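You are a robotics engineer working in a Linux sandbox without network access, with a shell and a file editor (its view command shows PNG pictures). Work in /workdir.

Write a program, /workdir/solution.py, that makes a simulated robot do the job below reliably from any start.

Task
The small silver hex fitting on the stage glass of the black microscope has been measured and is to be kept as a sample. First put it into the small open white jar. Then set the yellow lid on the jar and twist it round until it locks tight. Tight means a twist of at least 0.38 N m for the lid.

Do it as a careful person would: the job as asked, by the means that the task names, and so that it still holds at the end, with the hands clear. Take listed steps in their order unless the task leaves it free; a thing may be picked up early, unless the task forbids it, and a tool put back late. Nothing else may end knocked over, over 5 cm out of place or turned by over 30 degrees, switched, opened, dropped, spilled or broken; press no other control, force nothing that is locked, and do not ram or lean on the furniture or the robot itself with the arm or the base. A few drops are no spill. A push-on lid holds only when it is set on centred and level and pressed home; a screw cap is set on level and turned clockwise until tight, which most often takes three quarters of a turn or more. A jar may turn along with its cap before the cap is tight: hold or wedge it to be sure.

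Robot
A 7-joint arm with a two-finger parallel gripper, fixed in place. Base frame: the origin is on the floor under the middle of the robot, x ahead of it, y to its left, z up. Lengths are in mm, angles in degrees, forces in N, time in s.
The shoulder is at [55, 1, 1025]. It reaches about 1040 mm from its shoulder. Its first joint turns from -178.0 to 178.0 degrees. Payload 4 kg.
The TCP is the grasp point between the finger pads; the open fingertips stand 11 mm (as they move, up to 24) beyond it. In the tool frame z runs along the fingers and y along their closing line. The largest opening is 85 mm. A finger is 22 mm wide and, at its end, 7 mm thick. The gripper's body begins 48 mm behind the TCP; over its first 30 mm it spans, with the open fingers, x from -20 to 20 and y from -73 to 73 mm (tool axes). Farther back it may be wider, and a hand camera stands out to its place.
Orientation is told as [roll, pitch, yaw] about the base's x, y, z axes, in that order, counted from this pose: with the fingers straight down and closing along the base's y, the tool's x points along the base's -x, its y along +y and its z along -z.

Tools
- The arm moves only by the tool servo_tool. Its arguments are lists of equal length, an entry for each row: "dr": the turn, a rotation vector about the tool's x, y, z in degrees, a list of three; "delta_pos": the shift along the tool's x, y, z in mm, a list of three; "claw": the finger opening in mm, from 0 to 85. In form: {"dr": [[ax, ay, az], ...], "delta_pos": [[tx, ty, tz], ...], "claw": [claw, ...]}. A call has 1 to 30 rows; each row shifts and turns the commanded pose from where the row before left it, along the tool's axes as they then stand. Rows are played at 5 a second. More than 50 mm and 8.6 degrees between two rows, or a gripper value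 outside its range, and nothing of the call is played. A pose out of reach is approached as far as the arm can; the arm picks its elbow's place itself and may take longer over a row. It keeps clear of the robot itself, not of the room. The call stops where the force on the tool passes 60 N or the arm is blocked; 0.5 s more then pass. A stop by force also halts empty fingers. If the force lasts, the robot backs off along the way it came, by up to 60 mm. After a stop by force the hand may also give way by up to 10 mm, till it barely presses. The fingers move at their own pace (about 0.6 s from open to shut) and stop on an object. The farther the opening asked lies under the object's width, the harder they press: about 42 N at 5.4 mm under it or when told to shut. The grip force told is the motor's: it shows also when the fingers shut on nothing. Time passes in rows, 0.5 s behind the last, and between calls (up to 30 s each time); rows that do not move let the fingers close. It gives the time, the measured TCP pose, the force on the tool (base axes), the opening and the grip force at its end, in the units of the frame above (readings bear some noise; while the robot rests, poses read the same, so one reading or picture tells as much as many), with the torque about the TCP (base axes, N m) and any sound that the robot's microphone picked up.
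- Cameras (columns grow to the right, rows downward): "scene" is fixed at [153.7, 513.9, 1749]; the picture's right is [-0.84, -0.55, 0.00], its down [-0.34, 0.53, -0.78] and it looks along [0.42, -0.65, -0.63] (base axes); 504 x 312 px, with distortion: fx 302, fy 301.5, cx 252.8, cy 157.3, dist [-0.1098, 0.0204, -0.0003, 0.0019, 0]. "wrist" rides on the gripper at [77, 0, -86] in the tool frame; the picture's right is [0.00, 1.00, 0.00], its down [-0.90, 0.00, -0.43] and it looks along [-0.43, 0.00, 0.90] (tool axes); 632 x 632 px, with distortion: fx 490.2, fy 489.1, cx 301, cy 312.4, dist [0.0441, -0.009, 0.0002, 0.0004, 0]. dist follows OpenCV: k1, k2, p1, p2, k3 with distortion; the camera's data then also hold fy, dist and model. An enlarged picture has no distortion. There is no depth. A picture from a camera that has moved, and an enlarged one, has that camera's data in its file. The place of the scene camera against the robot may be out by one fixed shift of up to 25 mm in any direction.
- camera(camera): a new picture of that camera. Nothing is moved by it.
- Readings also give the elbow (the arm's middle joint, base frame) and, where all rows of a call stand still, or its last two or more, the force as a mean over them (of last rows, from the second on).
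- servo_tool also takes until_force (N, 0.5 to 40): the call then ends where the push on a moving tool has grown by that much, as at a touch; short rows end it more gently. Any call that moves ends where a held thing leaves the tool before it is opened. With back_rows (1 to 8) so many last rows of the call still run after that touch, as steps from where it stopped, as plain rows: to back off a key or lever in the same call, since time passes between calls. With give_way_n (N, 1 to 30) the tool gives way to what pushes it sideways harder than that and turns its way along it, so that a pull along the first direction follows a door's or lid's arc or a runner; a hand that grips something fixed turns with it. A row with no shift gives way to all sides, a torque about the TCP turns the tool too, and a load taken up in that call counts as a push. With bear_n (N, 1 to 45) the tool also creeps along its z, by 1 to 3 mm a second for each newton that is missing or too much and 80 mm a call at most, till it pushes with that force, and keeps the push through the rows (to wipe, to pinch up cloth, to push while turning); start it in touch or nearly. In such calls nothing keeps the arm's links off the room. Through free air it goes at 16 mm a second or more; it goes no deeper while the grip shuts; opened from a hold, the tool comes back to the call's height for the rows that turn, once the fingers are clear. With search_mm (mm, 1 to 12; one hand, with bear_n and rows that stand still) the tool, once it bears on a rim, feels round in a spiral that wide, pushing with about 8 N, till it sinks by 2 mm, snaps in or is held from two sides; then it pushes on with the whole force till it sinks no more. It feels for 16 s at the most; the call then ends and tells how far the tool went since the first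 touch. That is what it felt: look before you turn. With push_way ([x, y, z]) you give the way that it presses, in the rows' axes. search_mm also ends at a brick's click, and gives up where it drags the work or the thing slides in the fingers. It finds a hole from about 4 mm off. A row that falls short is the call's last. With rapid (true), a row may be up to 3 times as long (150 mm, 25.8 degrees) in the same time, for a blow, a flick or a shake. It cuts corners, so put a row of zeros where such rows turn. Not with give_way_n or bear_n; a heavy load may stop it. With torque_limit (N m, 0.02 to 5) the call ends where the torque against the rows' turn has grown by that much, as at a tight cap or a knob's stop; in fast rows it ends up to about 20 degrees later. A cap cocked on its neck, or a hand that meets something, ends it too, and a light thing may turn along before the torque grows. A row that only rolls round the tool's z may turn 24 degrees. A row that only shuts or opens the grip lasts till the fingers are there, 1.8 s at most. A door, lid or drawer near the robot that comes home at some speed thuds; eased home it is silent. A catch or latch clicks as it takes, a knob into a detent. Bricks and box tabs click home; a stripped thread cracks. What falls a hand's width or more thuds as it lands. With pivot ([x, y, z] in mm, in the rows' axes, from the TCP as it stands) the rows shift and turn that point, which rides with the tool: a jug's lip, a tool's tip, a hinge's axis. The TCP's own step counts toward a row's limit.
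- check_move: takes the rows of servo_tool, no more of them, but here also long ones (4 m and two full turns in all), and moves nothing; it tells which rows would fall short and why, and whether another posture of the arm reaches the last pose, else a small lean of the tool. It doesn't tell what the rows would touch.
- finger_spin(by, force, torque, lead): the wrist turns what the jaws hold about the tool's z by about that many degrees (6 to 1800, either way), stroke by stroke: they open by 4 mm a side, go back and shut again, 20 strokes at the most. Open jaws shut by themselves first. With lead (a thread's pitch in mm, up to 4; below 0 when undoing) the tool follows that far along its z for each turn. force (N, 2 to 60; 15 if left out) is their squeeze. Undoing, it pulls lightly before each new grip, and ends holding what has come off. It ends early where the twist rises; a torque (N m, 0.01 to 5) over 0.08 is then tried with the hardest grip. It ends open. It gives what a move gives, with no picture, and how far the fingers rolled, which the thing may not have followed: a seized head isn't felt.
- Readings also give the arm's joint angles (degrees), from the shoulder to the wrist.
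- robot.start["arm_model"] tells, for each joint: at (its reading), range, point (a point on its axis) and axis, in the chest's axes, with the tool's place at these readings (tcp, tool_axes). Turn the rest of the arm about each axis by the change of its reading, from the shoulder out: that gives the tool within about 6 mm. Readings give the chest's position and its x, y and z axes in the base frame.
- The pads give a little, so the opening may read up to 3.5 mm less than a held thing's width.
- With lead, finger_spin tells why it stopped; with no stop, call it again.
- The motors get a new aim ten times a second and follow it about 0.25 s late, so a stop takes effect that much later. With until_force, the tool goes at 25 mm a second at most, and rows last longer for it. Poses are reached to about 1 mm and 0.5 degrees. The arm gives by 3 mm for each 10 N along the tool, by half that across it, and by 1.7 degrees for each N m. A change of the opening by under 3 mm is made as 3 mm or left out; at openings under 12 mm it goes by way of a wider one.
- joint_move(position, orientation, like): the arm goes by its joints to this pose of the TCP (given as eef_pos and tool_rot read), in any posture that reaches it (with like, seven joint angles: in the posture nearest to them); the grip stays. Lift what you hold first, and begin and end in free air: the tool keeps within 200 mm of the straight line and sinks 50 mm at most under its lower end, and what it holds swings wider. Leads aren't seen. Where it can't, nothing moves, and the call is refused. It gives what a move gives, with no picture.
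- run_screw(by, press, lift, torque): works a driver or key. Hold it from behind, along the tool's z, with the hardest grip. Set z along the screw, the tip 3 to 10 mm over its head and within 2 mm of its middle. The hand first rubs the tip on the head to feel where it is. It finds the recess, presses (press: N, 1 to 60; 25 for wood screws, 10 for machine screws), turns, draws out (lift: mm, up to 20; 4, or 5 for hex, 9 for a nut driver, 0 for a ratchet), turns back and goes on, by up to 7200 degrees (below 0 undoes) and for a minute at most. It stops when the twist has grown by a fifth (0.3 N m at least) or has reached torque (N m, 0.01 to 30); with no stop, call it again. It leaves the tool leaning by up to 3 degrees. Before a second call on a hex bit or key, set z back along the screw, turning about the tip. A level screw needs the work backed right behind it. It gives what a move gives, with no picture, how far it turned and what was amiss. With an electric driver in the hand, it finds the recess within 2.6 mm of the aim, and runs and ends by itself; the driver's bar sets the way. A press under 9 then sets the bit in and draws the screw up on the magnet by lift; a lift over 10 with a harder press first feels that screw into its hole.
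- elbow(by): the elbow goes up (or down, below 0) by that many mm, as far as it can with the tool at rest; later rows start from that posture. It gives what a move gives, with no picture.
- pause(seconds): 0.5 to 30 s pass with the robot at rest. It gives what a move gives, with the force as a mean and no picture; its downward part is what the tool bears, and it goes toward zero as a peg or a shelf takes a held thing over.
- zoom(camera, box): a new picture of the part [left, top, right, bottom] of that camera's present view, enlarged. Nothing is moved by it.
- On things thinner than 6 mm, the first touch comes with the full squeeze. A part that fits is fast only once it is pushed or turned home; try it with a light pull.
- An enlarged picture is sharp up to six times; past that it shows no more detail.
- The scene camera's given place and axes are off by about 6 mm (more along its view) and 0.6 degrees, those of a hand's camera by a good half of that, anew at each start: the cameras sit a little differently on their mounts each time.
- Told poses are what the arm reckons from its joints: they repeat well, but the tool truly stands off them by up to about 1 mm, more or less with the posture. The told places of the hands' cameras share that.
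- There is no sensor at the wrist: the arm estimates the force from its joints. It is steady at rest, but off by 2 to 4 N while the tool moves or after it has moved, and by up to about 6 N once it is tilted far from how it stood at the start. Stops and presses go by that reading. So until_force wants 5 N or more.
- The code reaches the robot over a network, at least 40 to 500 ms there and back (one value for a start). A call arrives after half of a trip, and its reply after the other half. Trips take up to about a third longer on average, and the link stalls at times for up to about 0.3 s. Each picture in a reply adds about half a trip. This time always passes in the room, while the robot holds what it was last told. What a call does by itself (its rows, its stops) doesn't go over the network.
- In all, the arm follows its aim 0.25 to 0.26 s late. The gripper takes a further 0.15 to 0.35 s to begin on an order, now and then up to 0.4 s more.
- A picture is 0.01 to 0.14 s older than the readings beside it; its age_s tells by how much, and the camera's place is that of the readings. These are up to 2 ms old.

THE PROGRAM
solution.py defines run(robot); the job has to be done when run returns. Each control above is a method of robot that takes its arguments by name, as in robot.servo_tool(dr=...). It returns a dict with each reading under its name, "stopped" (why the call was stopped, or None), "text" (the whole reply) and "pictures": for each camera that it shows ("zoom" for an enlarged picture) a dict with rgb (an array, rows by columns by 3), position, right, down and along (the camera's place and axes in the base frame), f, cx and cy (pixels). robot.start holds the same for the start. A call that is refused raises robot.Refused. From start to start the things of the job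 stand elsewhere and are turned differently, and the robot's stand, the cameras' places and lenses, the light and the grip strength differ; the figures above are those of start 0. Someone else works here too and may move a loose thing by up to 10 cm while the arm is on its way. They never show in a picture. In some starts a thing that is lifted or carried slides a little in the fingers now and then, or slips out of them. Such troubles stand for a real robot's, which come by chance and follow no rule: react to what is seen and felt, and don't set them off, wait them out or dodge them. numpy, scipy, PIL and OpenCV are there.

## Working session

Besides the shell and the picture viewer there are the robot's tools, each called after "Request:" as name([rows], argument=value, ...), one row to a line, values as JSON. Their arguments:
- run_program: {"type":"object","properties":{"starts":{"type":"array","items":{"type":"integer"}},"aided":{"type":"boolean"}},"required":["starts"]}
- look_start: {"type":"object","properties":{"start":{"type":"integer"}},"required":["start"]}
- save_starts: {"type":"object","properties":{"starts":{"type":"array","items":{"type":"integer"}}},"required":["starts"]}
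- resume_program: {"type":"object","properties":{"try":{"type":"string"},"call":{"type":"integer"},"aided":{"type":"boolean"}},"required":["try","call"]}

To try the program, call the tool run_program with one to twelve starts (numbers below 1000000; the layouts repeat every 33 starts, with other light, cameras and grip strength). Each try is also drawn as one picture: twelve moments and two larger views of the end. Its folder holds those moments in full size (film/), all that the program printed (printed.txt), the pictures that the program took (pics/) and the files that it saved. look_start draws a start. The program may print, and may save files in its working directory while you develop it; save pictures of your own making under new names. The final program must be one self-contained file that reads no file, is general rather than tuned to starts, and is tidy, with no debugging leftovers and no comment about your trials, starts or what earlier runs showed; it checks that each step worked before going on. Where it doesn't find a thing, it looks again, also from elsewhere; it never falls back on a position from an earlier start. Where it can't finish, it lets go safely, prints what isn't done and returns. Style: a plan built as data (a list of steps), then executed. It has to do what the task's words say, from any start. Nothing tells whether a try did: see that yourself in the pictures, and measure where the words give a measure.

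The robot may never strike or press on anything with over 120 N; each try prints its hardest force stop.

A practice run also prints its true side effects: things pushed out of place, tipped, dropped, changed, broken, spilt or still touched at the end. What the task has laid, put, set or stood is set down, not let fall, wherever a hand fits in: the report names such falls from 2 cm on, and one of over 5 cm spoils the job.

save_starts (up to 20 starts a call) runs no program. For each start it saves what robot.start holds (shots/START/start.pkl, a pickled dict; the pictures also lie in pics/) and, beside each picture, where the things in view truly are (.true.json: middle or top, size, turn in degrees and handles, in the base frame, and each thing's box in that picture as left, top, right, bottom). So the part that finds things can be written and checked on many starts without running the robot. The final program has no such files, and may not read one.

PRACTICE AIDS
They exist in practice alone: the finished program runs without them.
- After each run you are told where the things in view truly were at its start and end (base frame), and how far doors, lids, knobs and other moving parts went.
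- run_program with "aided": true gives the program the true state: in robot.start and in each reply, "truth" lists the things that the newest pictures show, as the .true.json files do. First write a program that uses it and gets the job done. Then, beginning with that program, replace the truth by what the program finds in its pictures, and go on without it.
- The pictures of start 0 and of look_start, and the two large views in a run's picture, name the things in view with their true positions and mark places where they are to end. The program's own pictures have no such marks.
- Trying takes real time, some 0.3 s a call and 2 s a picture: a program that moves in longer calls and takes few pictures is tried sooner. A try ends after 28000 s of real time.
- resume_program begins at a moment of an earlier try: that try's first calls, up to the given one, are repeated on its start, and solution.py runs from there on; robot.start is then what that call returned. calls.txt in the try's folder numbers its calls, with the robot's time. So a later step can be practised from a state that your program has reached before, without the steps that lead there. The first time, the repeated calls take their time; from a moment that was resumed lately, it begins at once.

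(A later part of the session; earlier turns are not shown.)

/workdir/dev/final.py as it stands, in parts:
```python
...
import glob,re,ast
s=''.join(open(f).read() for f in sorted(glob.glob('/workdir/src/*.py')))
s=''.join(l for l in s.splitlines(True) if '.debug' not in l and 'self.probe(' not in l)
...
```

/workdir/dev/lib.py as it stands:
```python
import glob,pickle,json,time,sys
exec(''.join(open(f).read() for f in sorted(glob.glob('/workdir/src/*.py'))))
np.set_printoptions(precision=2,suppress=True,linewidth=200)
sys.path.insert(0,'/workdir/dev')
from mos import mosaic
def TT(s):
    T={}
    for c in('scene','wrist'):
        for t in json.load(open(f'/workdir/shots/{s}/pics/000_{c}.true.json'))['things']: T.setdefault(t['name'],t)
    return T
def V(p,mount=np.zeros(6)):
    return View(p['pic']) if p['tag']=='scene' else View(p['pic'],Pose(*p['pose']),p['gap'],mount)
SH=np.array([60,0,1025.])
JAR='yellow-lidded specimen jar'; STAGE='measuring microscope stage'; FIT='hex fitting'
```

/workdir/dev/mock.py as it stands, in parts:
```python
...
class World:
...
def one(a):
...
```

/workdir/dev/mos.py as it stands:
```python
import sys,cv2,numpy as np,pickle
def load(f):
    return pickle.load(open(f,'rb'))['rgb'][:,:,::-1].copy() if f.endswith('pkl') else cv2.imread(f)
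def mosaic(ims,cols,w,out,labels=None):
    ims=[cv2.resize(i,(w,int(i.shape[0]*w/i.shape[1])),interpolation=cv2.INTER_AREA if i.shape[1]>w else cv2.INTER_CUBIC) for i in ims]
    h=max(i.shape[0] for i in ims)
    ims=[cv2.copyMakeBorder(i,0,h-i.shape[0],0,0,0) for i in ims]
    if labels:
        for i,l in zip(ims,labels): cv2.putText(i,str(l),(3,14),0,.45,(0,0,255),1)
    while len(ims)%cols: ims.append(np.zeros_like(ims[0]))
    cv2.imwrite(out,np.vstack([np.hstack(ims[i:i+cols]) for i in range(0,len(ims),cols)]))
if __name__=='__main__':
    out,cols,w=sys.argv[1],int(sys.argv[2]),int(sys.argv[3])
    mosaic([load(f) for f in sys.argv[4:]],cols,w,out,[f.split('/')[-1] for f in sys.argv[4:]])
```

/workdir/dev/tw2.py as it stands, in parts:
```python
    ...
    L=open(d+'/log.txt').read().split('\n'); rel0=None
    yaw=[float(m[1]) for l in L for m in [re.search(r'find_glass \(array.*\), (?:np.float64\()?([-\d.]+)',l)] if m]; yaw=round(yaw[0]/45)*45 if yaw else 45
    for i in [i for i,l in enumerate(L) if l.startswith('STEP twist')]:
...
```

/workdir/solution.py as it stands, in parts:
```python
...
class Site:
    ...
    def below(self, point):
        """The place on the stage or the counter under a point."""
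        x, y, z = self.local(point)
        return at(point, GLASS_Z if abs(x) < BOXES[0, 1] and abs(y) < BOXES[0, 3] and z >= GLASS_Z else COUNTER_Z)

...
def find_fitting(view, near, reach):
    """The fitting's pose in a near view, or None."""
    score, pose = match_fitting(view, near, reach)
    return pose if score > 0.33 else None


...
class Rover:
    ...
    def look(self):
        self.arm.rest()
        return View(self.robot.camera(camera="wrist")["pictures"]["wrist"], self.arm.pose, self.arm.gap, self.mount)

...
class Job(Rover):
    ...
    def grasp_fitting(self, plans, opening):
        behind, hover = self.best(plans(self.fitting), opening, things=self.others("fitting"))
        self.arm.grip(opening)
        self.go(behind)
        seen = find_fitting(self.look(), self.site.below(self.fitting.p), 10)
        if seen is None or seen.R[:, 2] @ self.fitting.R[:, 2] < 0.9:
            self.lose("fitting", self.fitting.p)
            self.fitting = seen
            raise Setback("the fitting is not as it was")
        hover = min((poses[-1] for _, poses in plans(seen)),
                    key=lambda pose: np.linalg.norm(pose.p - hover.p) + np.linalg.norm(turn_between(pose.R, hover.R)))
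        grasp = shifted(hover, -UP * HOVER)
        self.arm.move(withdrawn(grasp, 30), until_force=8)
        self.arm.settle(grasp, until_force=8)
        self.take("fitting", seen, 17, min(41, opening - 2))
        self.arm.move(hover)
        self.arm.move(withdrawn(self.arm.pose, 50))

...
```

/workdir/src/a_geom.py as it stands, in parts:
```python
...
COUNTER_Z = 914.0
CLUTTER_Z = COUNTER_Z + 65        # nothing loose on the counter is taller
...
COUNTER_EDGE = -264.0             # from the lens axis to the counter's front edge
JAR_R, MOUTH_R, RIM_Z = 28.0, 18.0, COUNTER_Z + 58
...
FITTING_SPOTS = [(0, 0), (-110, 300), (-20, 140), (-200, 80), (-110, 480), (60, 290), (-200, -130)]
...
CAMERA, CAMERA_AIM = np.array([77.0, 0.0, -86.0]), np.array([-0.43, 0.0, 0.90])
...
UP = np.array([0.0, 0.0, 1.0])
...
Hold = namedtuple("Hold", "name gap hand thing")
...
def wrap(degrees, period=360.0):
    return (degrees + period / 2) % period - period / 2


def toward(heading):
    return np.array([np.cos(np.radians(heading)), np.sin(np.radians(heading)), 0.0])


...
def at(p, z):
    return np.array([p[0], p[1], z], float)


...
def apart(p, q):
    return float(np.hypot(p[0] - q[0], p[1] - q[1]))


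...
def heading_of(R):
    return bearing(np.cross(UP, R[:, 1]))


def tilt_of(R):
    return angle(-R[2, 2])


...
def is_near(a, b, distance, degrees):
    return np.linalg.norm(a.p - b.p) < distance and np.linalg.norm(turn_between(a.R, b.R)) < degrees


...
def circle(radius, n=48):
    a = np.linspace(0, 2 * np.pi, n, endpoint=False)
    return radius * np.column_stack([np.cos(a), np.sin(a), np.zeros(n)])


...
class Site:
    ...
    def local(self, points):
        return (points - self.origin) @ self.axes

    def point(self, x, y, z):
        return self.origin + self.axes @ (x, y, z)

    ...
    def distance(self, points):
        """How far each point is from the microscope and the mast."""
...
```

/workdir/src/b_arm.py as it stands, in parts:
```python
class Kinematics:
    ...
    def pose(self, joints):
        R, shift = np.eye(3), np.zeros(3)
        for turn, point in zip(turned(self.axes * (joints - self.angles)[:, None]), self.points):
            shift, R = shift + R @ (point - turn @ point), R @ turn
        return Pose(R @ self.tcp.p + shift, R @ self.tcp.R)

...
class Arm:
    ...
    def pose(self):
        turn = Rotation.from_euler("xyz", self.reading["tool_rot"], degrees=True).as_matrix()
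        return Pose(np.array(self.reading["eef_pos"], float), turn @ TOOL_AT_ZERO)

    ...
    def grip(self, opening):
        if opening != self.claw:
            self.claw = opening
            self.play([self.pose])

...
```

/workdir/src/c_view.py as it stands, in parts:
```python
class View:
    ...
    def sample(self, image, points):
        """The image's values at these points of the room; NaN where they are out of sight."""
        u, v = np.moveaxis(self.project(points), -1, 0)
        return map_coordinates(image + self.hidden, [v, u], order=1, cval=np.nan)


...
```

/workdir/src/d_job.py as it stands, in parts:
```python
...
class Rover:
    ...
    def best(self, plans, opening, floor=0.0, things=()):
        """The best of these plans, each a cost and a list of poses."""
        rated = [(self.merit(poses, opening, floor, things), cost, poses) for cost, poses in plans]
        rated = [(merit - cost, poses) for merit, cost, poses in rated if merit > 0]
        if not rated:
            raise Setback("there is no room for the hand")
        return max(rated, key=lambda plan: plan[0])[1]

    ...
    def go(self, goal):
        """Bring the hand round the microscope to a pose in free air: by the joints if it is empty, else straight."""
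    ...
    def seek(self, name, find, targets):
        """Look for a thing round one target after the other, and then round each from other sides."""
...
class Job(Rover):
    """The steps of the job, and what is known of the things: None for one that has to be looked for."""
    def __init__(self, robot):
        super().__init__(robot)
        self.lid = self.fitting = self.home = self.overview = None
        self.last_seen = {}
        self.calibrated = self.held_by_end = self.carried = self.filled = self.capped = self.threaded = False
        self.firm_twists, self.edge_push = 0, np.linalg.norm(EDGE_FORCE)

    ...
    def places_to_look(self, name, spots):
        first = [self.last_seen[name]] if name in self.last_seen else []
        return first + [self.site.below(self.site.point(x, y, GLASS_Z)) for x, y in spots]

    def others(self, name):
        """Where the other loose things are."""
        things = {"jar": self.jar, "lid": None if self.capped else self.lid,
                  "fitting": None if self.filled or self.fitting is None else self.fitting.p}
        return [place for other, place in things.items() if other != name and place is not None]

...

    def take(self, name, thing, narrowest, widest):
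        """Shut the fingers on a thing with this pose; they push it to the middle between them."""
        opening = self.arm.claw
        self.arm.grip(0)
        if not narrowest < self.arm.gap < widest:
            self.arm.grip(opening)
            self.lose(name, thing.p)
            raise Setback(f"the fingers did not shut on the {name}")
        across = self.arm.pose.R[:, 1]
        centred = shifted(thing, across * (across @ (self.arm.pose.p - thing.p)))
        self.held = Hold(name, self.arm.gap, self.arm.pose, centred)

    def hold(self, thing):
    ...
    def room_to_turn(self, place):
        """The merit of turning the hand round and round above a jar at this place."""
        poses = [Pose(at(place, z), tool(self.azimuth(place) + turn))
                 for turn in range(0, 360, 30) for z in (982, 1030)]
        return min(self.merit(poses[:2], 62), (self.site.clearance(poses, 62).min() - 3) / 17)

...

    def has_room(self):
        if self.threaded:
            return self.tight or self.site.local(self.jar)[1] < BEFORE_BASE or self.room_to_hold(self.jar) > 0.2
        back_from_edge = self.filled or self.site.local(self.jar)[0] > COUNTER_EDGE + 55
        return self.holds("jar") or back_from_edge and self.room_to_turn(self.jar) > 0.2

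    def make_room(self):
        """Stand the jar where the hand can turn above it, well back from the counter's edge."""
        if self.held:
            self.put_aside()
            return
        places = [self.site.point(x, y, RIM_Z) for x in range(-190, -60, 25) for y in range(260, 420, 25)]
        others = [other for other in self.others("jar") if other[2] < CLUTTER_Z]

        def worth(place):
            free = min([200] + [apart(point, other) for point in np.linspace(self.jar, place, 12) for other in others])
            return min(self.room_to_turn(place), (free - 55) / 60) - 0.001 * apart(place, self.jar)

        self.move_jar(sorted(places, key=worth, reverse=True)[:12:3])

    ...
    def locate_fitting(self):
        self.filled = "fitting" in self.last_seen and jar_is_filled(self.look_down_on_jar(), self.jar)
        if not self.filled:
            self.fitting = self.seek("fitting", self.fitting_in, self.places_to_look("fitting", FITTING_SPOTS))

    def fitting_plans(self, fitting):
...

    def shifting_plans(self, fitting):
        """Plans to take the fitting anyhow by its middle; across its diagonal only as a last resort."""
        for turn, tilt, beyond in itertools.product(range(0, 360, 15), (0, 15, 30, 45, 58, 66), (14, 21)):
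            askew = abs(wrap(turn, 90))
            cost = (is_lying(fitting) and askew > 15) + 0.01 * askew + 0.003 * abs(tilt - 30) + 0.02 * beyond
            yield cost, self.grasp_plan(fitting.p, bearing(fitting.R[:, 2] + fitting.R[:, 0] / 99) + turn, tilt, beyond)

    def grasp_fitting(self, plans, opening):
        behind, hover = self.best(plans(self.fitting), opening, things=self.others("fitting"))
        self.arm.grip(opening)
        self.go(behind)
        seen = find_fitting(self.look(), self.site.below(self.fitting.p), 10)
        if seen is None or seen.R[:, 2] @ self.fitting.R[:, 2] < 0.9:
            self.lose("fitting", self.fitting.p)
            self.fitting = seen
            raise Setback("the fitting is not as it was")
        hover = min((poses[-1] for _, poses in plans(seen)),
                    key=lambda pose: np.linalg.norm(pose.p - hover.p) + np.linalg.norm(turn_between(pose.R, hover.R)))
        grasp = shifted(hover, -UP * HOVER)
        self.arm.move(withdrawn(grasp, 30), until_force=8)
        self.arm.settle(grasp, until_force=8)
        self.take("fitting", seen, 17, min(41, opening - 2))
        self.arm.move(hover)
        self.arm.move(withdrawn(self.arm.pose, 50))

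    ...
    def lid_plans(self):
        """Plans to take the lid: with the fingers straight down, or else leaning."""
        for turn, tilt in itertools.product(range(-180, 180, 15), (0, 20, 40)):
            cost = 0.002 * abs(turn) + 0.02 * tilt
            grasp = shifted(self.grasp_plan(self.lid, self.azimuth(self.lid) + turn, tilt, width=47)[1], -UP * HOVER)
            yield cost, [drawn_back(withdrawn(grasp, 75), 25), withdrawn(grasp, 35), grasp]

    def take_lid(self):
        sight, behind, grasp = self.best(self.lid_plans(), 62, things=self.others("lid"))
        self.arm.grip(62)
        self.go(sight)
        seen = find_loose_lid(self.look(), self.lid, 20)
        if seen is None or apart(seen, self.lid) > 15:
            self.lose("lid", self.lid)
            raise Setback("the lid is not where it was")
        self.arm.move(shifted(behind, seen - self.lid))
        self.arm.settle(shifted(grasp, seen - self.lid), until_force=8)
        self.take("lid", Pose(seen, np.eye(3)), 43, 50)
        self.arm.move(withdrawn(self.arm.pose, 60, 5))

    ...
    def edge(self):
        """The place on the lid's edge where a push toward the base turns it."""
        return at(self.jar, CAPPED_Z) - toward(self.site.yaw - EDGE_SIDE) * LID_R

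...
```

View /workdir/dev/m144.png

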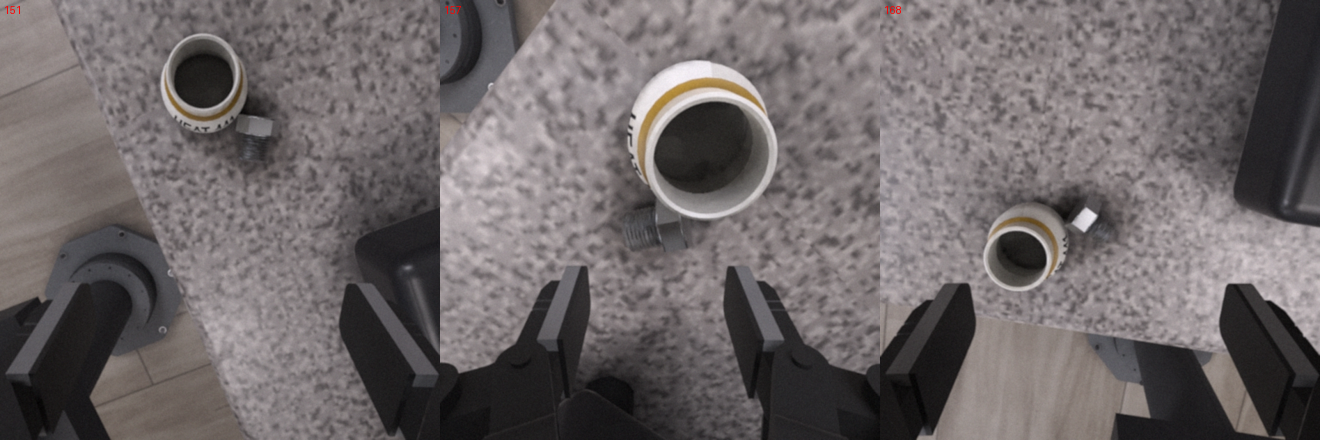

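```bash
cd /workdir && python - <<'E'
import glob
F=[f for f in glob.glob('src/*.py') if 'def shifting_plans' in open(f).read()][0]
print(F)
def rep(a,b):
    hits=[f for f in glob.glob('src/*.py') if a in open(f).read()]
    assert len(hits)==1,(a,hits)
    s=open(hits[0]).read(); assert s.count(a)==1; open(hits[0],'w').write(s.replace(a,b))
rep('''        self.last_seen = {}
''','''        self.last_seen, self.tried = {}, []
''')
rep('''    def take(self, name, thing, narrowest, widest):
''','''    def approach(self, name, place, plans, opening):
        """Go to the first pose of the best plan to take a thing at this place, and tell the other poses. Plans
        count for less if the jar hides the thing from there, or if they have been tried in vain."""
        def doubt(pose):
            sight = np.linspace(place, pose.p + pose.R @ CAMERA, 20)
            hidden = any(apart(point, self.jar) < JAR_R + 6 for point in sight if point[2] < RIM_Z + 5)
            return 2 * hidden + 0.6 * sum(is_near(pose, other, 40, 25) for other in self.tried)

        first, *rest = self.best([(cost + doubt(poses[0]), poses) for cost, poses in plans], opening,
                                 things=self.others(name))
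        self.tried.append(first)
        self.arm.grip(opening)
        self.go(first)
        return rest

    def take(self, name, thing, narrowest, widest):
''')
rep('''        self.held = Hold(name, self.arm.gap, self.arm.pose, centred)
''','''        self.held, self.tried = Hold(name, self.arm.gap, self.arm.pose, centred), []
''')
rep('''        behind, hover = self.best(plans(self.fitting), opening, things=self.others("fitting"))
        self.arm.grip(opening)
        self.go(behind)
''','''        hover = self.approach("fitting", self.fitting.p, plans(self.fitting), opening)[0]
''')
rep('''        sight, behind, grasp = self.best(self.lid_plans(), 62, things=self.others("lid"))
        self.arm.grip(62)
        self.go(sight)
''','''        behind, grasp = self.approach("lid", self.lid, self.lid_plans(), 62)
''')
E
python dev/final.py; wc -l dev/mock.py; sed -n 1,200p dev/mock.py | cut -c1-190 | head -120
```

```text
src/d_job.py
1583 lines
127 dev/mock.py
# mock.py [starts] [seed]: the plan on a kinematic stand-in; tells setbacks and the least clearances
exec(open('/workdir/dev/lib.py').read())
import io,traceback
from multiprocessing import Pool
SITES=pickle.load(open('/workdir/dev/sites2.pkl','rb'))
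LAY=pickle.load(open('/workdir/dev/layouts.pkl','rb'))
GRAY=np.full((632,632,3),100,np.uint8)
class Refused(Exception): pass
class World:
    Refused=Refused
    def __init__(w,s,seed):
        w.start=dict(pickle.load(open(f'/workdir/shots/{s}/start.pkl','rb'))); w.K=Kinematics(w.start)
        w.site=Site(*SITES[s]); w.rng=np.random.default_rng(seed*100+s); w.seed=seed
        w.th={'jar':Pose(at(LAY[s]['jar'],RIM_Z),np.eye(3)),'lid':Pose(at(LAY[s]['lid'],COUNTER_Z+7.5),np.eye(3)),'fitting':Pose(at(LAY[s]['fit'],GLASS_Z+15),np.eye(3))}
        w.home=w.th['jar'].p; w.filled=w.capped=False; w.held=None; w.gap=85.; w.q=np.array(w.start['joint angles'],float); w.pose=w.K.pose(w.q)
        w.low=(999,''); w.link=(999,''); w.short=[]; w.n=0; w.moved=None; w.first=True
        w.event=w.rng.integers(25,130) if 0<seed<100 else -1; w.drop=seed>=100
    def reaches(w,pose):
        q=w.K.posture(pose); return q[3]>12 and np.all(q>w.K.limits[:,0])and np.all(q<w.K.limits[:,1])
    def where(w): return next(f.name for f in traceback.extract_stack()[::-1] if f.name in vars(Job) and f.name!='grasp_fitting')
    def visit(w,pose,q=None,free=False):
        if w.held: w.th[w.held]=moved_with(pose,w.pose,w.th[w.held])
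        w.pose=pose; w.q=w.K.posture(pose) if q is None else q
        if w.first: return
        c=w.site.clearance([pose],max(1,round(w.gap/5)*5),COUNTER_Z-6).min()
        if c<w.low[0]: w.low=(round(c),w.where())
        P=w.K.links(w.q); c=w.site.distance(P).min()-65; P=P[5:]
        over=w.site.local(P)[:,0]>COUNTER_EDGE-60
        if over.any(): c=min(c,(P[over,2]-65-CLUTTER_Z).min()+30)
        if c<w.link[0]: w.link=(round(c),w.where())
        if not w.reaches(pose) and w.where() not in w.short: w.short.append(w.where())
    def reply(w,stopped=None):
        w.n+=1
        if w.n>=w.event>0 and not w.moved: w.shove()
        return {'eef_pos':w.pose.p.tolist(),'tool_rot':Rotation.from_matrix(w.pose.R@TOOL_AT_ZERO).as_euler('xyz',degrees=True).tolist(),'joint angles':w.q.tolist(),'wrist_force':[0,0,0],'ft
    def shove(w):
        name=w.rng.choice(['jar','jar','lid','fitting'])
        if name==w.held or name=='lid' and w.capped or name=='fitting' and w.filled or np.linalg.norm(w.th[name].p-w.pose.p)<130: return
        p=w.th[name].p+toward(w.rng.uniform(0,360))*w.rng.uniform(40,100); x,y,z=w.site.local(p)
        if name=='fitting':
            if z>1000 and (abs(x)>100 or abs(y)>190): return
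        elif x<COUNTER_EDGE+30 or x>60 or y>480 or w.site.distance(at(p,950))<30 or any(apart(p,t.p)<60 for k,t in w.th.items() if k!=name and k!='fitting' and not w.capped): return
        w.th[name]=Pose(p,w.th[name].R); w.moved=f'{name}->{x:.0f},{y:.0f}'
        if name=='jar': w.home=None
    def blocked(w,pose):
        if not w.held: return w.gap<5 and w.capped and (pose.p+pose.R[:,2]*FINGERTIP)[2]<CAPPED_Z-1.5
        t=moved_with(pose,w.pose,w.th[w.held]).p
        if w.held=='jar': x,y,_=w.site.local(t); return t[2]<RIM_Z-.5 or y<170 and x>BASE_FRONT-JAR_R+.5
        if w.held=='lid': return t[2]<(970 if apart(t,w.th['jar'].p)<5 else COUNTER_Z+7)
        return t[2]<w.site.below(t)[2]+(12 if is_lying(w.th['fitting']) else 15)
    def servo_tool(w,dr,delta_pos,claw,until_force=None,**kw):
        for r,d in zip(dr,delta_pos):
            assert np.linalg.norm(d)<=50 and (np.linalg.norm(r)<=8.6 or np.linalg.norm(r[:2])<.1 and abs(r[2])<=24)
            pose=Pose(w.pose.p+w.pose.R@d,w.pose.R@turned(r))
            if until_force and w.blocked(pose): return w.reply('touch')
            w.visit(pose)
            if w.drop and w.held=='fitting' and w.where()=='bottle_fitting' and w.rng.random()<.12:
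                w.drop=False; t=w.th['fitting'].p
                for _ in range(200):
                    p=w.site.below(t+at(w.rng.normal(0,40,2),0)); x,y,z=w.site.local(p)
                    if x>COUNTER_EDGE+15 and w.site.distance(p+UP*16)>15 and min(apart(p,w.th[k].p) for k in ('jar','lid'))>45: break
                tilt=w.rng.choice([0,99,99,99,180]); w.th['fitting']=Pose(p+UP*RESTS[tilt],turned(UP*w.rng.uniform(0,360))@turned((0,tilt,0))@turned(UP*30))
                w.held=None; w.gap=0; w.moved=f'drop {x:.0f},{y:.0f},{z:.0f} t{tilt} h{wrap(bearing(w.th["fitting"].R[:,2])-w.site.yaw):.0f}'
                return w.reply('left the tool')
        c=claw[-1]
        if w.held and c>w.gap:
            t=w.th[w.held].p
            if w.held=='fitting' and apart(t,w.th['jar'].p)<5: w.filled=True
            if w.held=='fitting' and not w.filled: f=w.th['fitting']; tl=min(RESTS,key=lambda k:abs(k-angle(f.R[2,2]))); w.th['fitting']=Pose(w.site.below(t)+UP*RESTS[tl],turned(UP*bearing(f
            if w.held=='lid' and apart(t,w.th['jar'].p)<5: w.capped=True
            if w.held=='jar': w.th['jar']=Pose(at(t,RIM_Z),np.eye(3))
            w.held=None
        if not w.held:
            old,w.gap=w.gap,c
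            for name,width,off in (('jar',47 if w.capped else 41,0),('lid',47,0),('fitting',20,6)):
                if name=='lid' and w.capped or name=='fitting' and w.filled: continue
                if c<width<old and np.linalg.norm(w.th[name].p+w.th[name].R[:,2]*off-w.pose.p-w.pose.R[:,2]*15)<(22 if off else 9): w.held,w.gap=name,width
        return w.reply()
    def joint_move(w,position,orientation,like):
        if np.linalg.norm(w.K.links(np.array(like))[:,:2]-MAST,axis=1).min()<112: raise Refused('mast')
        for q in np.linspace(w.q,like,15): w.visit(w.K.pose(q),q)
        w.visit(Pose(np.array(position),Rotation.from_euler('xyz',orientation,degrees=True).as_matrix()@TOOL_AT_ZERO)); w.first=False
        return w.reply()
    def check_move(w,dr,delta_pos,claw):
        pose=w.pose
        for r,d in zip(dr,delta_pos):
            pose=Pose(pose.p+pose.R@d,pose.R@turned(r))
            if not w.K.reaches(pose): return {'would fall short':1}
        return {}
    def camera(w,camera):
        R=w.pose.R; a=R@unit(CAMERA_AIM)
        return {'pictures':{'wrist':dict(rgb=GRAY,position=w.pose.p+R@CAMERA,right=R[:,1],down=np.cross(a,R[:,1]),along=a,f=490,cx=301,cy=312)}}
    def sees(w,view,p,r,least=.5):
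        P=p+circle(r,12); ok=np.isfinite(view.sample(view.light,P))&((P-view.position)@view.axes[:,2]>0)
        ok&=(w.site.distance(np.linspace(P+UP*3,view.position,40)).min(0)>0)
        return ok.mean()>=least
def one(a):
    s,seed=a; w=World(s,seed); G=globals()
    def near(p,q,reach): return np.abs(p-q)[:2].max()<reach+4
    G['find_glass']=lambda v,sh: w.site if w.sees(v,at(w.site.origin,GLASS_Z),75,.8) else None
    G['fit_glass']=lambda *a: None
    G['mount_error']=lambda vs,c: np.zeros(6) if len(vs)>2 else None
    G['find_jar']=lambda v,n,r: w.th['jar'].p if not w.capped and near(w.th['jar'].p,n,r) and w.sees(v,w.th['jar'].p,20,.4) else None
    def lid(v,n,r,top):
        p=at(w.th['jar'].p,CAPPED_Z-7.5) if w.capped else w.th['lid'].p
        return p if abs(p[2]+7.5-top)<5 and near(p,n,r) and w.sees(v,p,20) else None
    G['find_lid']=lid
    G['find_fitting']=lambda v,n,r,*a: w.th['fitting'] if not w.filled and abs(w.th['fitting'].p[2]-15-n[2])<5 and near(w.th['fitting'].p,n,r) and w.sees(v,w.th['fitting'].p+UP*5,5) else Non
    G['pick_out_fitting']=lambda v,P: w.th['fitting'] if len(P) and not w.filled and np.linalg.norm(P+UP*14-w.th['fitting'].p,axis=1).min()<12 and w.sees(v,w.th['fitting'].p+UP*5,5) else Non
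    G['find_held_lid']=lambda v,e: e
    G['jar_shows']=lambda v,rim: apart(rim,w.th['jar'].p)<5
    G['jar_is_filled']=lambda v,rim: w.filled
    Job.twist=lambda j,t: .5
    out=io.StringIO(); t=time.process_time()
    with contextlib.redirect_stdout(out):
        try: run(w)
        except Exception: traceback.print_exc(file=out)
    L=[l for l in out.getvalue().split('\n') if l and not l.startswith('The lid bore')]; ok=L[-1].startswith('The fitting is in')
    off=0 if w.home is None else apart(w.home,w.th['jar'].p)
    c=Counter(L[:-1] if ok else L)
```

```bash
cd /workdir && python - <<'E'
s=open('dev/mock.py').read()
a="""                    if x>COUNTER_EDGE+15 and w.site.distance(p+UP*16)>15 and min(apart(p,w.th[k].p) for k in ('jar','lid'))>45: break
"""
b="""                    if w.seed>=200: p=at(w.th['jar'].p+toward(w.rng.uniform(0,360))*w.rng.uniform(42,62),COUNTER_Z); x,y,z=w.site.local(p)
                    if x>COUNTER_EDGE+15 and w.site.distance(p+UP*16)>15 and min(apart(p,w.th[k].p) for k in ('jar','lid'))>41: break
"""
assert a in s; s=s.replace(a,b)
a="""        return ok.mean()>=least
"""
b="""        if r==5:
            Q=np.linspace(p+circle(14,12),view.position,60); d=np.linalg.norm((Q-w.th['jar'].p)[...,:2],axis=-1)
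            if (((d<JAR_R)&(Q[...,2]<RIM_Z-18))|((d<21)&(Q[...,2]<RIM_Z))).any(0).mean()>.15: return False
        return ok.mean()>=least
"""
assert a in s; s=s.replace(a,b)
open('dev/mock.py','w').write(s)
E
tail -8 dev/mock.py | cut -c1-260; nproc; (time timeout 570 python dev/mock.py "range(33)" "[200]") 2>&1 | tail -40 | cut -c1-260
```

```text
    c=Counter(L[:-1] if ok else L)
    bad=not ok or len(L)>1+2*bool(w.moved) or off>45 or w.low[0]<3 or w.link[0]<10 or bool(w.short)
    return bad,f"{s}/{seed} {'ok' if ok else 'FAIL'} n{w.n} {time.process_time()-t:.0f}s off{off:.0f} hand{w.low} link{w.link} {w.short or ''} {w.moved or ''} "+' | '.join(f'{v}x {k[:110]}' for k,v in c.items())
if __name__=='__main__':
    S=eval(sys.argv[1]) if len(sys.argv)>1 else range(33); seeds=eval(sys.argv[2]) if len(sys.argv)>2 else [0]
    with Pool() as p: R=p.map(one,[(s,k) for k in seeds for s in S],1)
    for l in [l for bad,l in R if bad or len(sys.argv)>3][:14]: print(l[:330])
    print(sum(b for b,_ in R),'bad of',len(R))
2
13/200 FAIL n938 194s off0 hand(15, 'take_fitting') link(62, 'find_microscope')  drop -238,334,914 t0 h0 1x put the fitting into the jar: the arm did not get there (left the tool) | 11x find the fitting: the fitting is not to be seen | 1x Not done: find the fi
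22/200 ok n212 28s off10 hand(9, 'locate_fitting') link(18, 'locate_fitting') ['carry_jar', 'approach'] drop -22,338,914 t0 h-90 1x put the fitting into the jar: the arm did not get there (left the tool)
25/200 FAIL n203 25s off0 hand(11, 'take') link(59, 'survey_counter')  drop -111,292,914 t99 h-180 1x put the fitting into the jar: the arm did not get there (left the tool) | 11x shift the fitting to where it can be taken: the fitting is not as it was | 1x No
26/200 ok n177 25s off19 hand(2, 'back_off') link(41, 'shift_fitting')  drop -143,285,914 t99 h167 1x put the fitting into the jar: the arm did not get there (left the tool) | 1x shift the fitting to where it can be taken: there is no clear way for the arm
4 bad of 33

real	6m38.571s
user	12m40.653s
sys	0m18.936s
```

```bash
cd /workdir && cat > dev/dbg1.py <<'E'
import sys
src=open('/workdir/dev/mock.py').read().split("if __name__")[0]
exec(src)
s,seed=map(int,sys.argv[1:3])
ATTEMPTS=4
old=World.sees
def sees(w,view,p,r,least=.5):
    res=old(w,view,p,r,least)
    if r==5 and w.moved:
        P=p+circle(r,12); vis=np.isfinite(view.sample(view.light,P)).mean(); blk=(w.site.distance(np.linspace(P+UP*3,view.position,40)).min(0)>0).mean()
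        Q=np.linspace(p+circle(14,12),view.position,60); d=np.linalg.norm((Q-w.th['jar'].p)[...,:2],axis=-1)
        hid=(((d<JAR_R)&(Q[...,2]<RIM_Z-18))|((d<21)&(Q[...,2]<RIM_Z))).any(0).mean()
        print(res,'cam',w.site.local(view.position).round(),'fit',w.site.local(p).round(),'jar',w.site.local(w.th['jar'].p).round(),f'vis{vis:.1f} free{blk:.1f} hid{hid:.2f} tilt{tilt_of(w.pose.R):.0f} h{wrap(heading_of(w.pose.R)-w.site.yaw):.0f}',file=sys.stderr)
    return res
World.sees=sees
print(one((s,seed))[1][:200])
E
(python dev/dbg1.py 25 200 2>&1 | head -12) & (python dev/dbg1.py 13 200 2>&1 | head -14 > /tmp/o13) ; wait; cat /tmp/o13
```

```text
True cam [ -30.  279. 1180.] fit [-111.  292.  931.] jar [-115.  335.  972.] vis1.0 free1.0 hid0.00 tilt35 h-58
False cam [-112.  369. 1081.] fit [-111.  292.  931.] jar [-115.  335.  972.] vis1.0 free1.0 hid0.42 tilt0 h90
True cam [ -68.  268. 1179.] fit [-111.  292.  931.] jar [-115.  335.  972.] vis1.0 free1.0 hid0.00 tilt15 h-29
False cam [-112.  369. 1081.] fit [-111.  292.  931.] jar [-115.  335.  972.] vis1.0 free1.0 hid0.42 tilt0 h90
True cam [ -68.  268. 1179.] fit [-111.  292.  931.] jar [-115.  335.  972.] vis1.0 free1.0 hid0.00 tilt15 h-29
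False cam [-112.  369. 1081.] fit [-111.  292.  931.] jar [-115.  335.  972.] vis1.0 free1.0 hid0.42 tilt0 h90
25/200 FAIL n107 11s off0 hand(11, 'take') link(59, 'survey_counter')  drop -111,292,914 t99 h-180 1x put the fitting into the jar: the arm did not get there (left the tool) | 3x shift the fitting to 
False cam [ -85.  257. 1179.] fit [-238.  334.  934.] jar [-190.  335.  972.] vis0.6 free1.0 hid0.25 tilt15 h-60
False cam [-108.  478. 1183.] fit [-238.  334.  934.] jar [-190.  335.  972.] vis0.0 free1.0 hid0.08 tilt25 h-43
False cam [ -64.  283. 1179.] fit [-238.  334.  934.] jar [-190.  335.  972.] vis1.0 free1.0 hid0.33 tilt15 h-20
False cam [ -61.  477. 1179.] fit [-238.  334.  934.] jar [-190.  335.  972.] vis0.0 free1.0 hid0.25 tilt15 h-3
False cam [ -64.  283. 1179.] fit [-238.  334.  934.] jar [-190.  335.  972.] vis1.0 free1.0 hid0.33 tilt15 h-20
False cam [ -83.  521. 1179.] fit [-238.  334.  934.] jar [-190.  335.  972.] vis0.0 free1.0 hid0.17 tilt15 h57
False cam [ -64.  283. 1179.] fit [-238.  334.  934.] jar [-190.  335.  972.] vis1.0 free1.0 hid0.33 tilt15 h-20
False cam [ -83.  521. 1179.] fit [-238.  334.  934.] jar [-190.  335.  972.] vis0.0 free1.0 hid0.17 tilt15 h57
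False cam [ -85.  257. 1179.] fit [-238.  334.  934.] jar [-190.  335.  972.] vis0.6 free1.0 hid0.25 tilt15 h-60
False cam [-108.  478. 1183.] fit [-238.  334.  934.] jar [-190.  335.  972.] vis0.0 free1.0 hid0.08 tilt25 h-43
False cam [ -64.  283. 1179.] fit [-238.  334.  934.] jar [-190.  335.  972.] vis1.0 free1.0 hid0.33 tilt15 h-20
False cam [ -61.  477. 1179.] fit [-238.  334.  934.] jar [-190.  335.  972.] vis0.0 free1.0 hid0.25 tilt15 h-3
False cam [ -64.  283. 1179.] fit [-238.  334.  934.] jar [-190.  335.  972.] vis1.0 free1.0 hid0.33 tilt15 h-20
False cam [ -61.  477. 1179.] fit [-238.  334.  934.] jar [-190.  335.  972.] vis0.0 free1.0 hid0.25 tilt15 h-3
```

```bash
cd /workdir && cat > dev/rep.py <<'E'
import glob
def rep(a,b):
    hits=[f for f in glob.glob('/workdir/src/*.py') if a in open(f).read()]
    assert len(hits)==1,(a,hits)
    s=open(hits[0]).read(); assert s.count(a)==1; open(hits[0],'w').write(s.replace(a,b))
E
python - <<'E'
exec(open('dev/rep.py').read())
rep('''    def has_room(self):
''','''    def is_by_fitting(self, place, distance):
        """Whether the fitting lies loose on the counter, so near this place."""
        loose = not (self.held or self.filled or self.fitting is None)
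        return loose and self.fitting.p[2] < CLUTTER_Z and apart(place, self.fitting.p) < distance

    def has_room(self):
''')
rep('''        back_from_edge = self.filled or self.site.local(self.jar)[0] > COUNTER_EDGE + 55
''','''        if self.is_by_fitting(self.jar, 65):
            return False
        back_from_edge = self.filled or self.site.local(self.jar)[0] > COUNTER_EDGE + 55
''')
rep('''        """Stand the jar where the hand can turn above it, well back from the counter's edge."""
''','''        """Stand the jar where the hand can turn above it, apart from the fitting and back from the counter's edge."""
''')
rep('''        others = [other for other in self.others("jar") if other[2] < CLUTTER_Z]
''','''        places = [place for place in places if not self.is_by_fitting(place, 75)]
        others = [other for other in self.others("jar") if other[2] < CLUTTER_Z]
''')
rep('''            self.fitting = self.seek("fitting", self.fitting_in, self.places_to_look("fitting", FITTING_SPOTS))
''','''            targets = self.places_to_look("fitting", FITTING_SPOTS) + list(at(self.jar, COUNTER_Z) + circle(80, 3))
            self.fitting = self.seek("fitting", self.fitting_in, targets)
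''')
E
python dev/final.py; cat dev/lib.py | head -12; (time timeout 575 python dev/mock.py "range(33)" "[200]") 2>&1 | tail -20 | cut -c1-330
```

```text
1592 lines
import glob,pickle,json,time,sys
exec(''.join(open(f).read() for f in sorted(glob.glob('/workdir/src/*.py'))))
np.set_printoptions(precision=2,suppress=True,linewidth=200)
sys.path.insert(0,'/workdir/dev')
from mos import mosaic
def TT(s):
    T={}
    for c in('scene','wrist'):
        for t in json.load(open(f'/workdir/shots/{s}/pics/000_{c}.true.json'))['things']: T.setdefault(t['name'],t)
    return T
def V(p,mount=np.zeros(6)):
    return View(p['pic']) if p['tag']=='scene' else View(p['pic'],Pose(*p['pose']),p['gap'],mount)
16/200 FAIL n229 21s off5 hand(15, 'take_fitting') link(62, 'find_microscope')  drop -147,345,914 t99 h73 1x put the fitting into the jar: the arm did not get there (left the tool) | 1x Not done: make room round the jar; find the fitting; shift the fitting to where it can be taken; take the fitt
22/200 ok n210 29s off10 hand(9, 'locate_fitting') link(18, 'locate_fitting') ['carry_jar'] drop -22,338,914 t0 h-90 1x put the fitting into the jar: the arm did not get there (left the tool)
32/200 ok n163 18s off0 hand(2, 'take_fitting') link(23, 'take')  drop -40,367,914 t180 h71 1x put the fitting into the jar: the arm did not get there (left the tool)
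3 bad of 33

real	5m25.408s
user	10m8.189s
sys	0m9.606s
```

```bash
cd /workdir && cat > dev/dbg2.py <<'E'
import sys
exec(open('/workdir/dev/mock.py').read().split("if __name__")[0])
for s in map(int,sys.argv[1:]):
    w=World(s,0); j=Job(w); j.site=w.site
    print(s,'lid',w.site.local(w.th['lid'].p).round())
    for x in range(-190,-60,25): print(x,[round(j.room_to_turn(w.site.point(x,y,RIM_Z)),1) for y in range(260,420,25)])
E
python dev/dbg2.py 16 12 | sed 's/np.float64//g'
```

```text
16 lid [-153.  421.  922.]
-190 [(-0.2), (0.1), 1, 1, 1, 1, 1]
-165 [(-0.2), (-0.2), (0.5), 1, 1, 1, 1]
-140 [(-0.2), (-0.2), (0.0), 1, 1, 1, 1]
-115 [(-0.2), (-0.2), (-0.1), 1, 1, (1.0), (0.9)]
-90 [(-0.2), (-0.2), (-0.2), (0.8), (0.7), (0.7), (0.6)]
-65 [(-0.2), (-0.2), (-0.2), (0.5), (0.4), (0.3), (0.3)]
12 lid [-190.  466.  922.]
-190 [(-0.2), (0.1), 1, (0.9), (0.7), (0.5), (0.3)]
-165 [(-0.2), (-0.2), (0.6), (0.7), (0.5), (0.2), (0.0)]
-140 [(-0.2), (-0.2), (0.0), (0.4), (0.2), (0.0), (-0.2)]
-115 [(-0.2), (-0.2), (-0.1), (0.2), (-0.0), (-0.2), (-0.4)]
-90 [(-0.2), (-0.2), (-0.2), (-0.1), (-0.3), (-0.5), (-0.7)]
-65 [(-0.2), (-0.2), (-0.2), (-0.4), (-0.5), (-0.7), (-0.9)]
```

```bash
cd /workdir && python - <<'E'
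exec(open('dev/rep.py').read())
rep('''    def is_by_fitting(self, place, distance):
        """Whether the fitting lies loose on the counter, so near this place."""
        loose = not (self.held or self.filled or self.fitting is None)
        return loose and self.fitting.p[2] < CLUTTER_Z and apart(place, self.fitting.p) < distance

''','')
rep('''        if self.is_by_fitting(self.jar, 65):
            return False
''','')
rep('''        """Stand the jar where the hand can turn above it, apart from the fitting and back from the counter's edge."""
''','''        """Stand the jar where the hand can turn above it, well back from the counter's edge."""
''')
rep('''        places = [place for place in places if not self.is_by_fitting(place, 75)]
''','')
rep('''    def approach(self, name, place, plans, opening):
''','''    def jar_hides(self, place, pose):
        """Whether the jar is in the way of the wrist camera's look at this place, with the hand at this pose."""
        sight = np.linspace(place, pose.p + pose.R @ CAMERA, 20)
        return any(apart(point, self.jar) < JAR_R + 6 for point in sight if point[2] < RIM_Z + 5)

    def approach(self, name, place, plans, opening):
''')
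rep('''            sight = np.linspace(place, pose.p + pose.R @ CAMERA, 20)
            hidden = any(apart(point, self.jar) < JAR_R + 6 for point in sight if point[2] < RIM_Z + 5)
            return 2 * hidden + 0.6''','''            return 2 * self.jar_hides(place, pose) + 0.6''')
rep('''        seen = find_fitting(self.look(), self.site.below(self.fitting.p), 10)
''','''        hidden = self.jar_hides(self.fitting.p, self.arm.pose)
        seen = self.fitting if hidden else find_fitting(self.look(), self.site.below(self.fitting.p), 10)
''')
E
python dev/final.py; diff dev/solution_v090.py solution.py; (time timeout 560 python dev/mock.py "range(33)" "[200]") 2>&1 | tail -20 | cut -c1-330
```

```text
1588 lines
981c981
<         self.last_seen = {}
---
>         self.last_seen, self.tried = {}, []
1053a1054,1071
>     def jar_hides(self, place, pose):
>         """Whether the jar is in the way of the wrist camera's look at this place, with the hand at this pose."""
>         sight = np.linspace(place, pose.p + pose.R @ CAMERA, 20)
>         return any(apart(point, self.jar) < JAR_R + 6 for point in sight if point[2] < RIM_Z + 5)
> 
>     def approach(self, name, place, plans, opening):
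>         """Go to the first pose of the best plan to take a thing at this place, and tell the other poses. Plans
>         count for less if the jar hides the thing from there, or if they have been tried in vain."""
>         def doubt(pose):
>             return 2 * self.jar_hides(place, pose) + 0.6 * sum(is_near(pose, other, 40, 25) for other in self.tried)
> 
>         first, *rest = self.best([(cost + doubt(poses[0]), poses) for cost, poses in plans], opening,
>                                  things=self.others(name))
>         self.tried.append(first)
>         self.arm.grip(opening)
>         self.go(first)
>         return rest
> 
1064c1082
<         self.held = Hold(name, self.arm.gap, self.arm.pose, centred)
---
>         self.held, self.tried = Hold(name, self.arm.gap, self.arm.pose, centred), []
1287c1305,1306
<             self.fitting = self.seek("fitting", self.fitting_in, self.places_to_look("fitting", FITTING_SPOTS))
---
>             targets = self.places_to_look("fitting", FITTING_SPOTS) + list(at(self.jar, COUNTER_Z) + circle(80, 3))
>             self.fitting = self.seek("fitting", self.fitting_in, targets)
1301c1320
<         """Plans to take the fitting anyhow by its middle."""
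---
>         """Plans to take the fitting anyhow by its middle; across its diagonal only as a last resort."""
1303c1322,1323
<             cost = 0.01 * abs(wrap(turn, 90)) + 0.003 * abs(tilt - 30) + 0.02 * beyond
---
>             askew = abs(wrap(turn, 90))
>             cost = (is_lying(fitting) and askew > 15) + 0.01 * askew + 0.003 * abs(tilt - 30) + 0.02 * beyond
1307,1310c1327,1329
<         behind, hover = self.best(plans(self.fitting), opening, things=self.others("fitting"))
<         self.arm.grip(opening)
<         self.go(behind)
<         seen = find_fitting(self.look(), self.site.below(self.fitting.p), 10)
---
>         hover = self.approach("fitting", self.fitting.p, plans(self.fitting), opening)[0]
>         hidden = self.jar_hides(self.fitting.p, self.arm.pose)
>         seen = self.fitting if hidden else find_fitting(self.look(), self.site.below(self.fitting.p), 10)
1320c1339
<         self.take("fitting", seen, 17, 36)
---
>         self.take("fitting", seen, 17, min(41, opening - 2))
1378,1380c1397
<         sight, behind, grasp = self.best(self.lid_plans(), 62, things=self.others("lid"))
<         self.arm.grip(62)
<         self.go(sight)
---
>         behind, grasp = self.approach("lid", self.lid, self.lid_plans(), 62)
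22/200 ok n212 23s off10 hand(9, 'locate_fitting') link(18, 'locate_fitting') ['carry_jar', 'approach'] drop -22,338,914 t0 h-90 1x put the fitting into the jar: the arm did not get there (left the tool)
26/200 ok n177 20s off19 hand(2, 'back_off') link(41, 'shift_fitting')  drop -143,285,914 t99 h167 1x put the fitting into the jar: the arm did not get there (left the tool) | 1x shift the fitting to where it can be taken: there is no clear way for the arm
2 bad of 33

real	4m39.604s
user	9m1.833s
sys	0m8.270s
```

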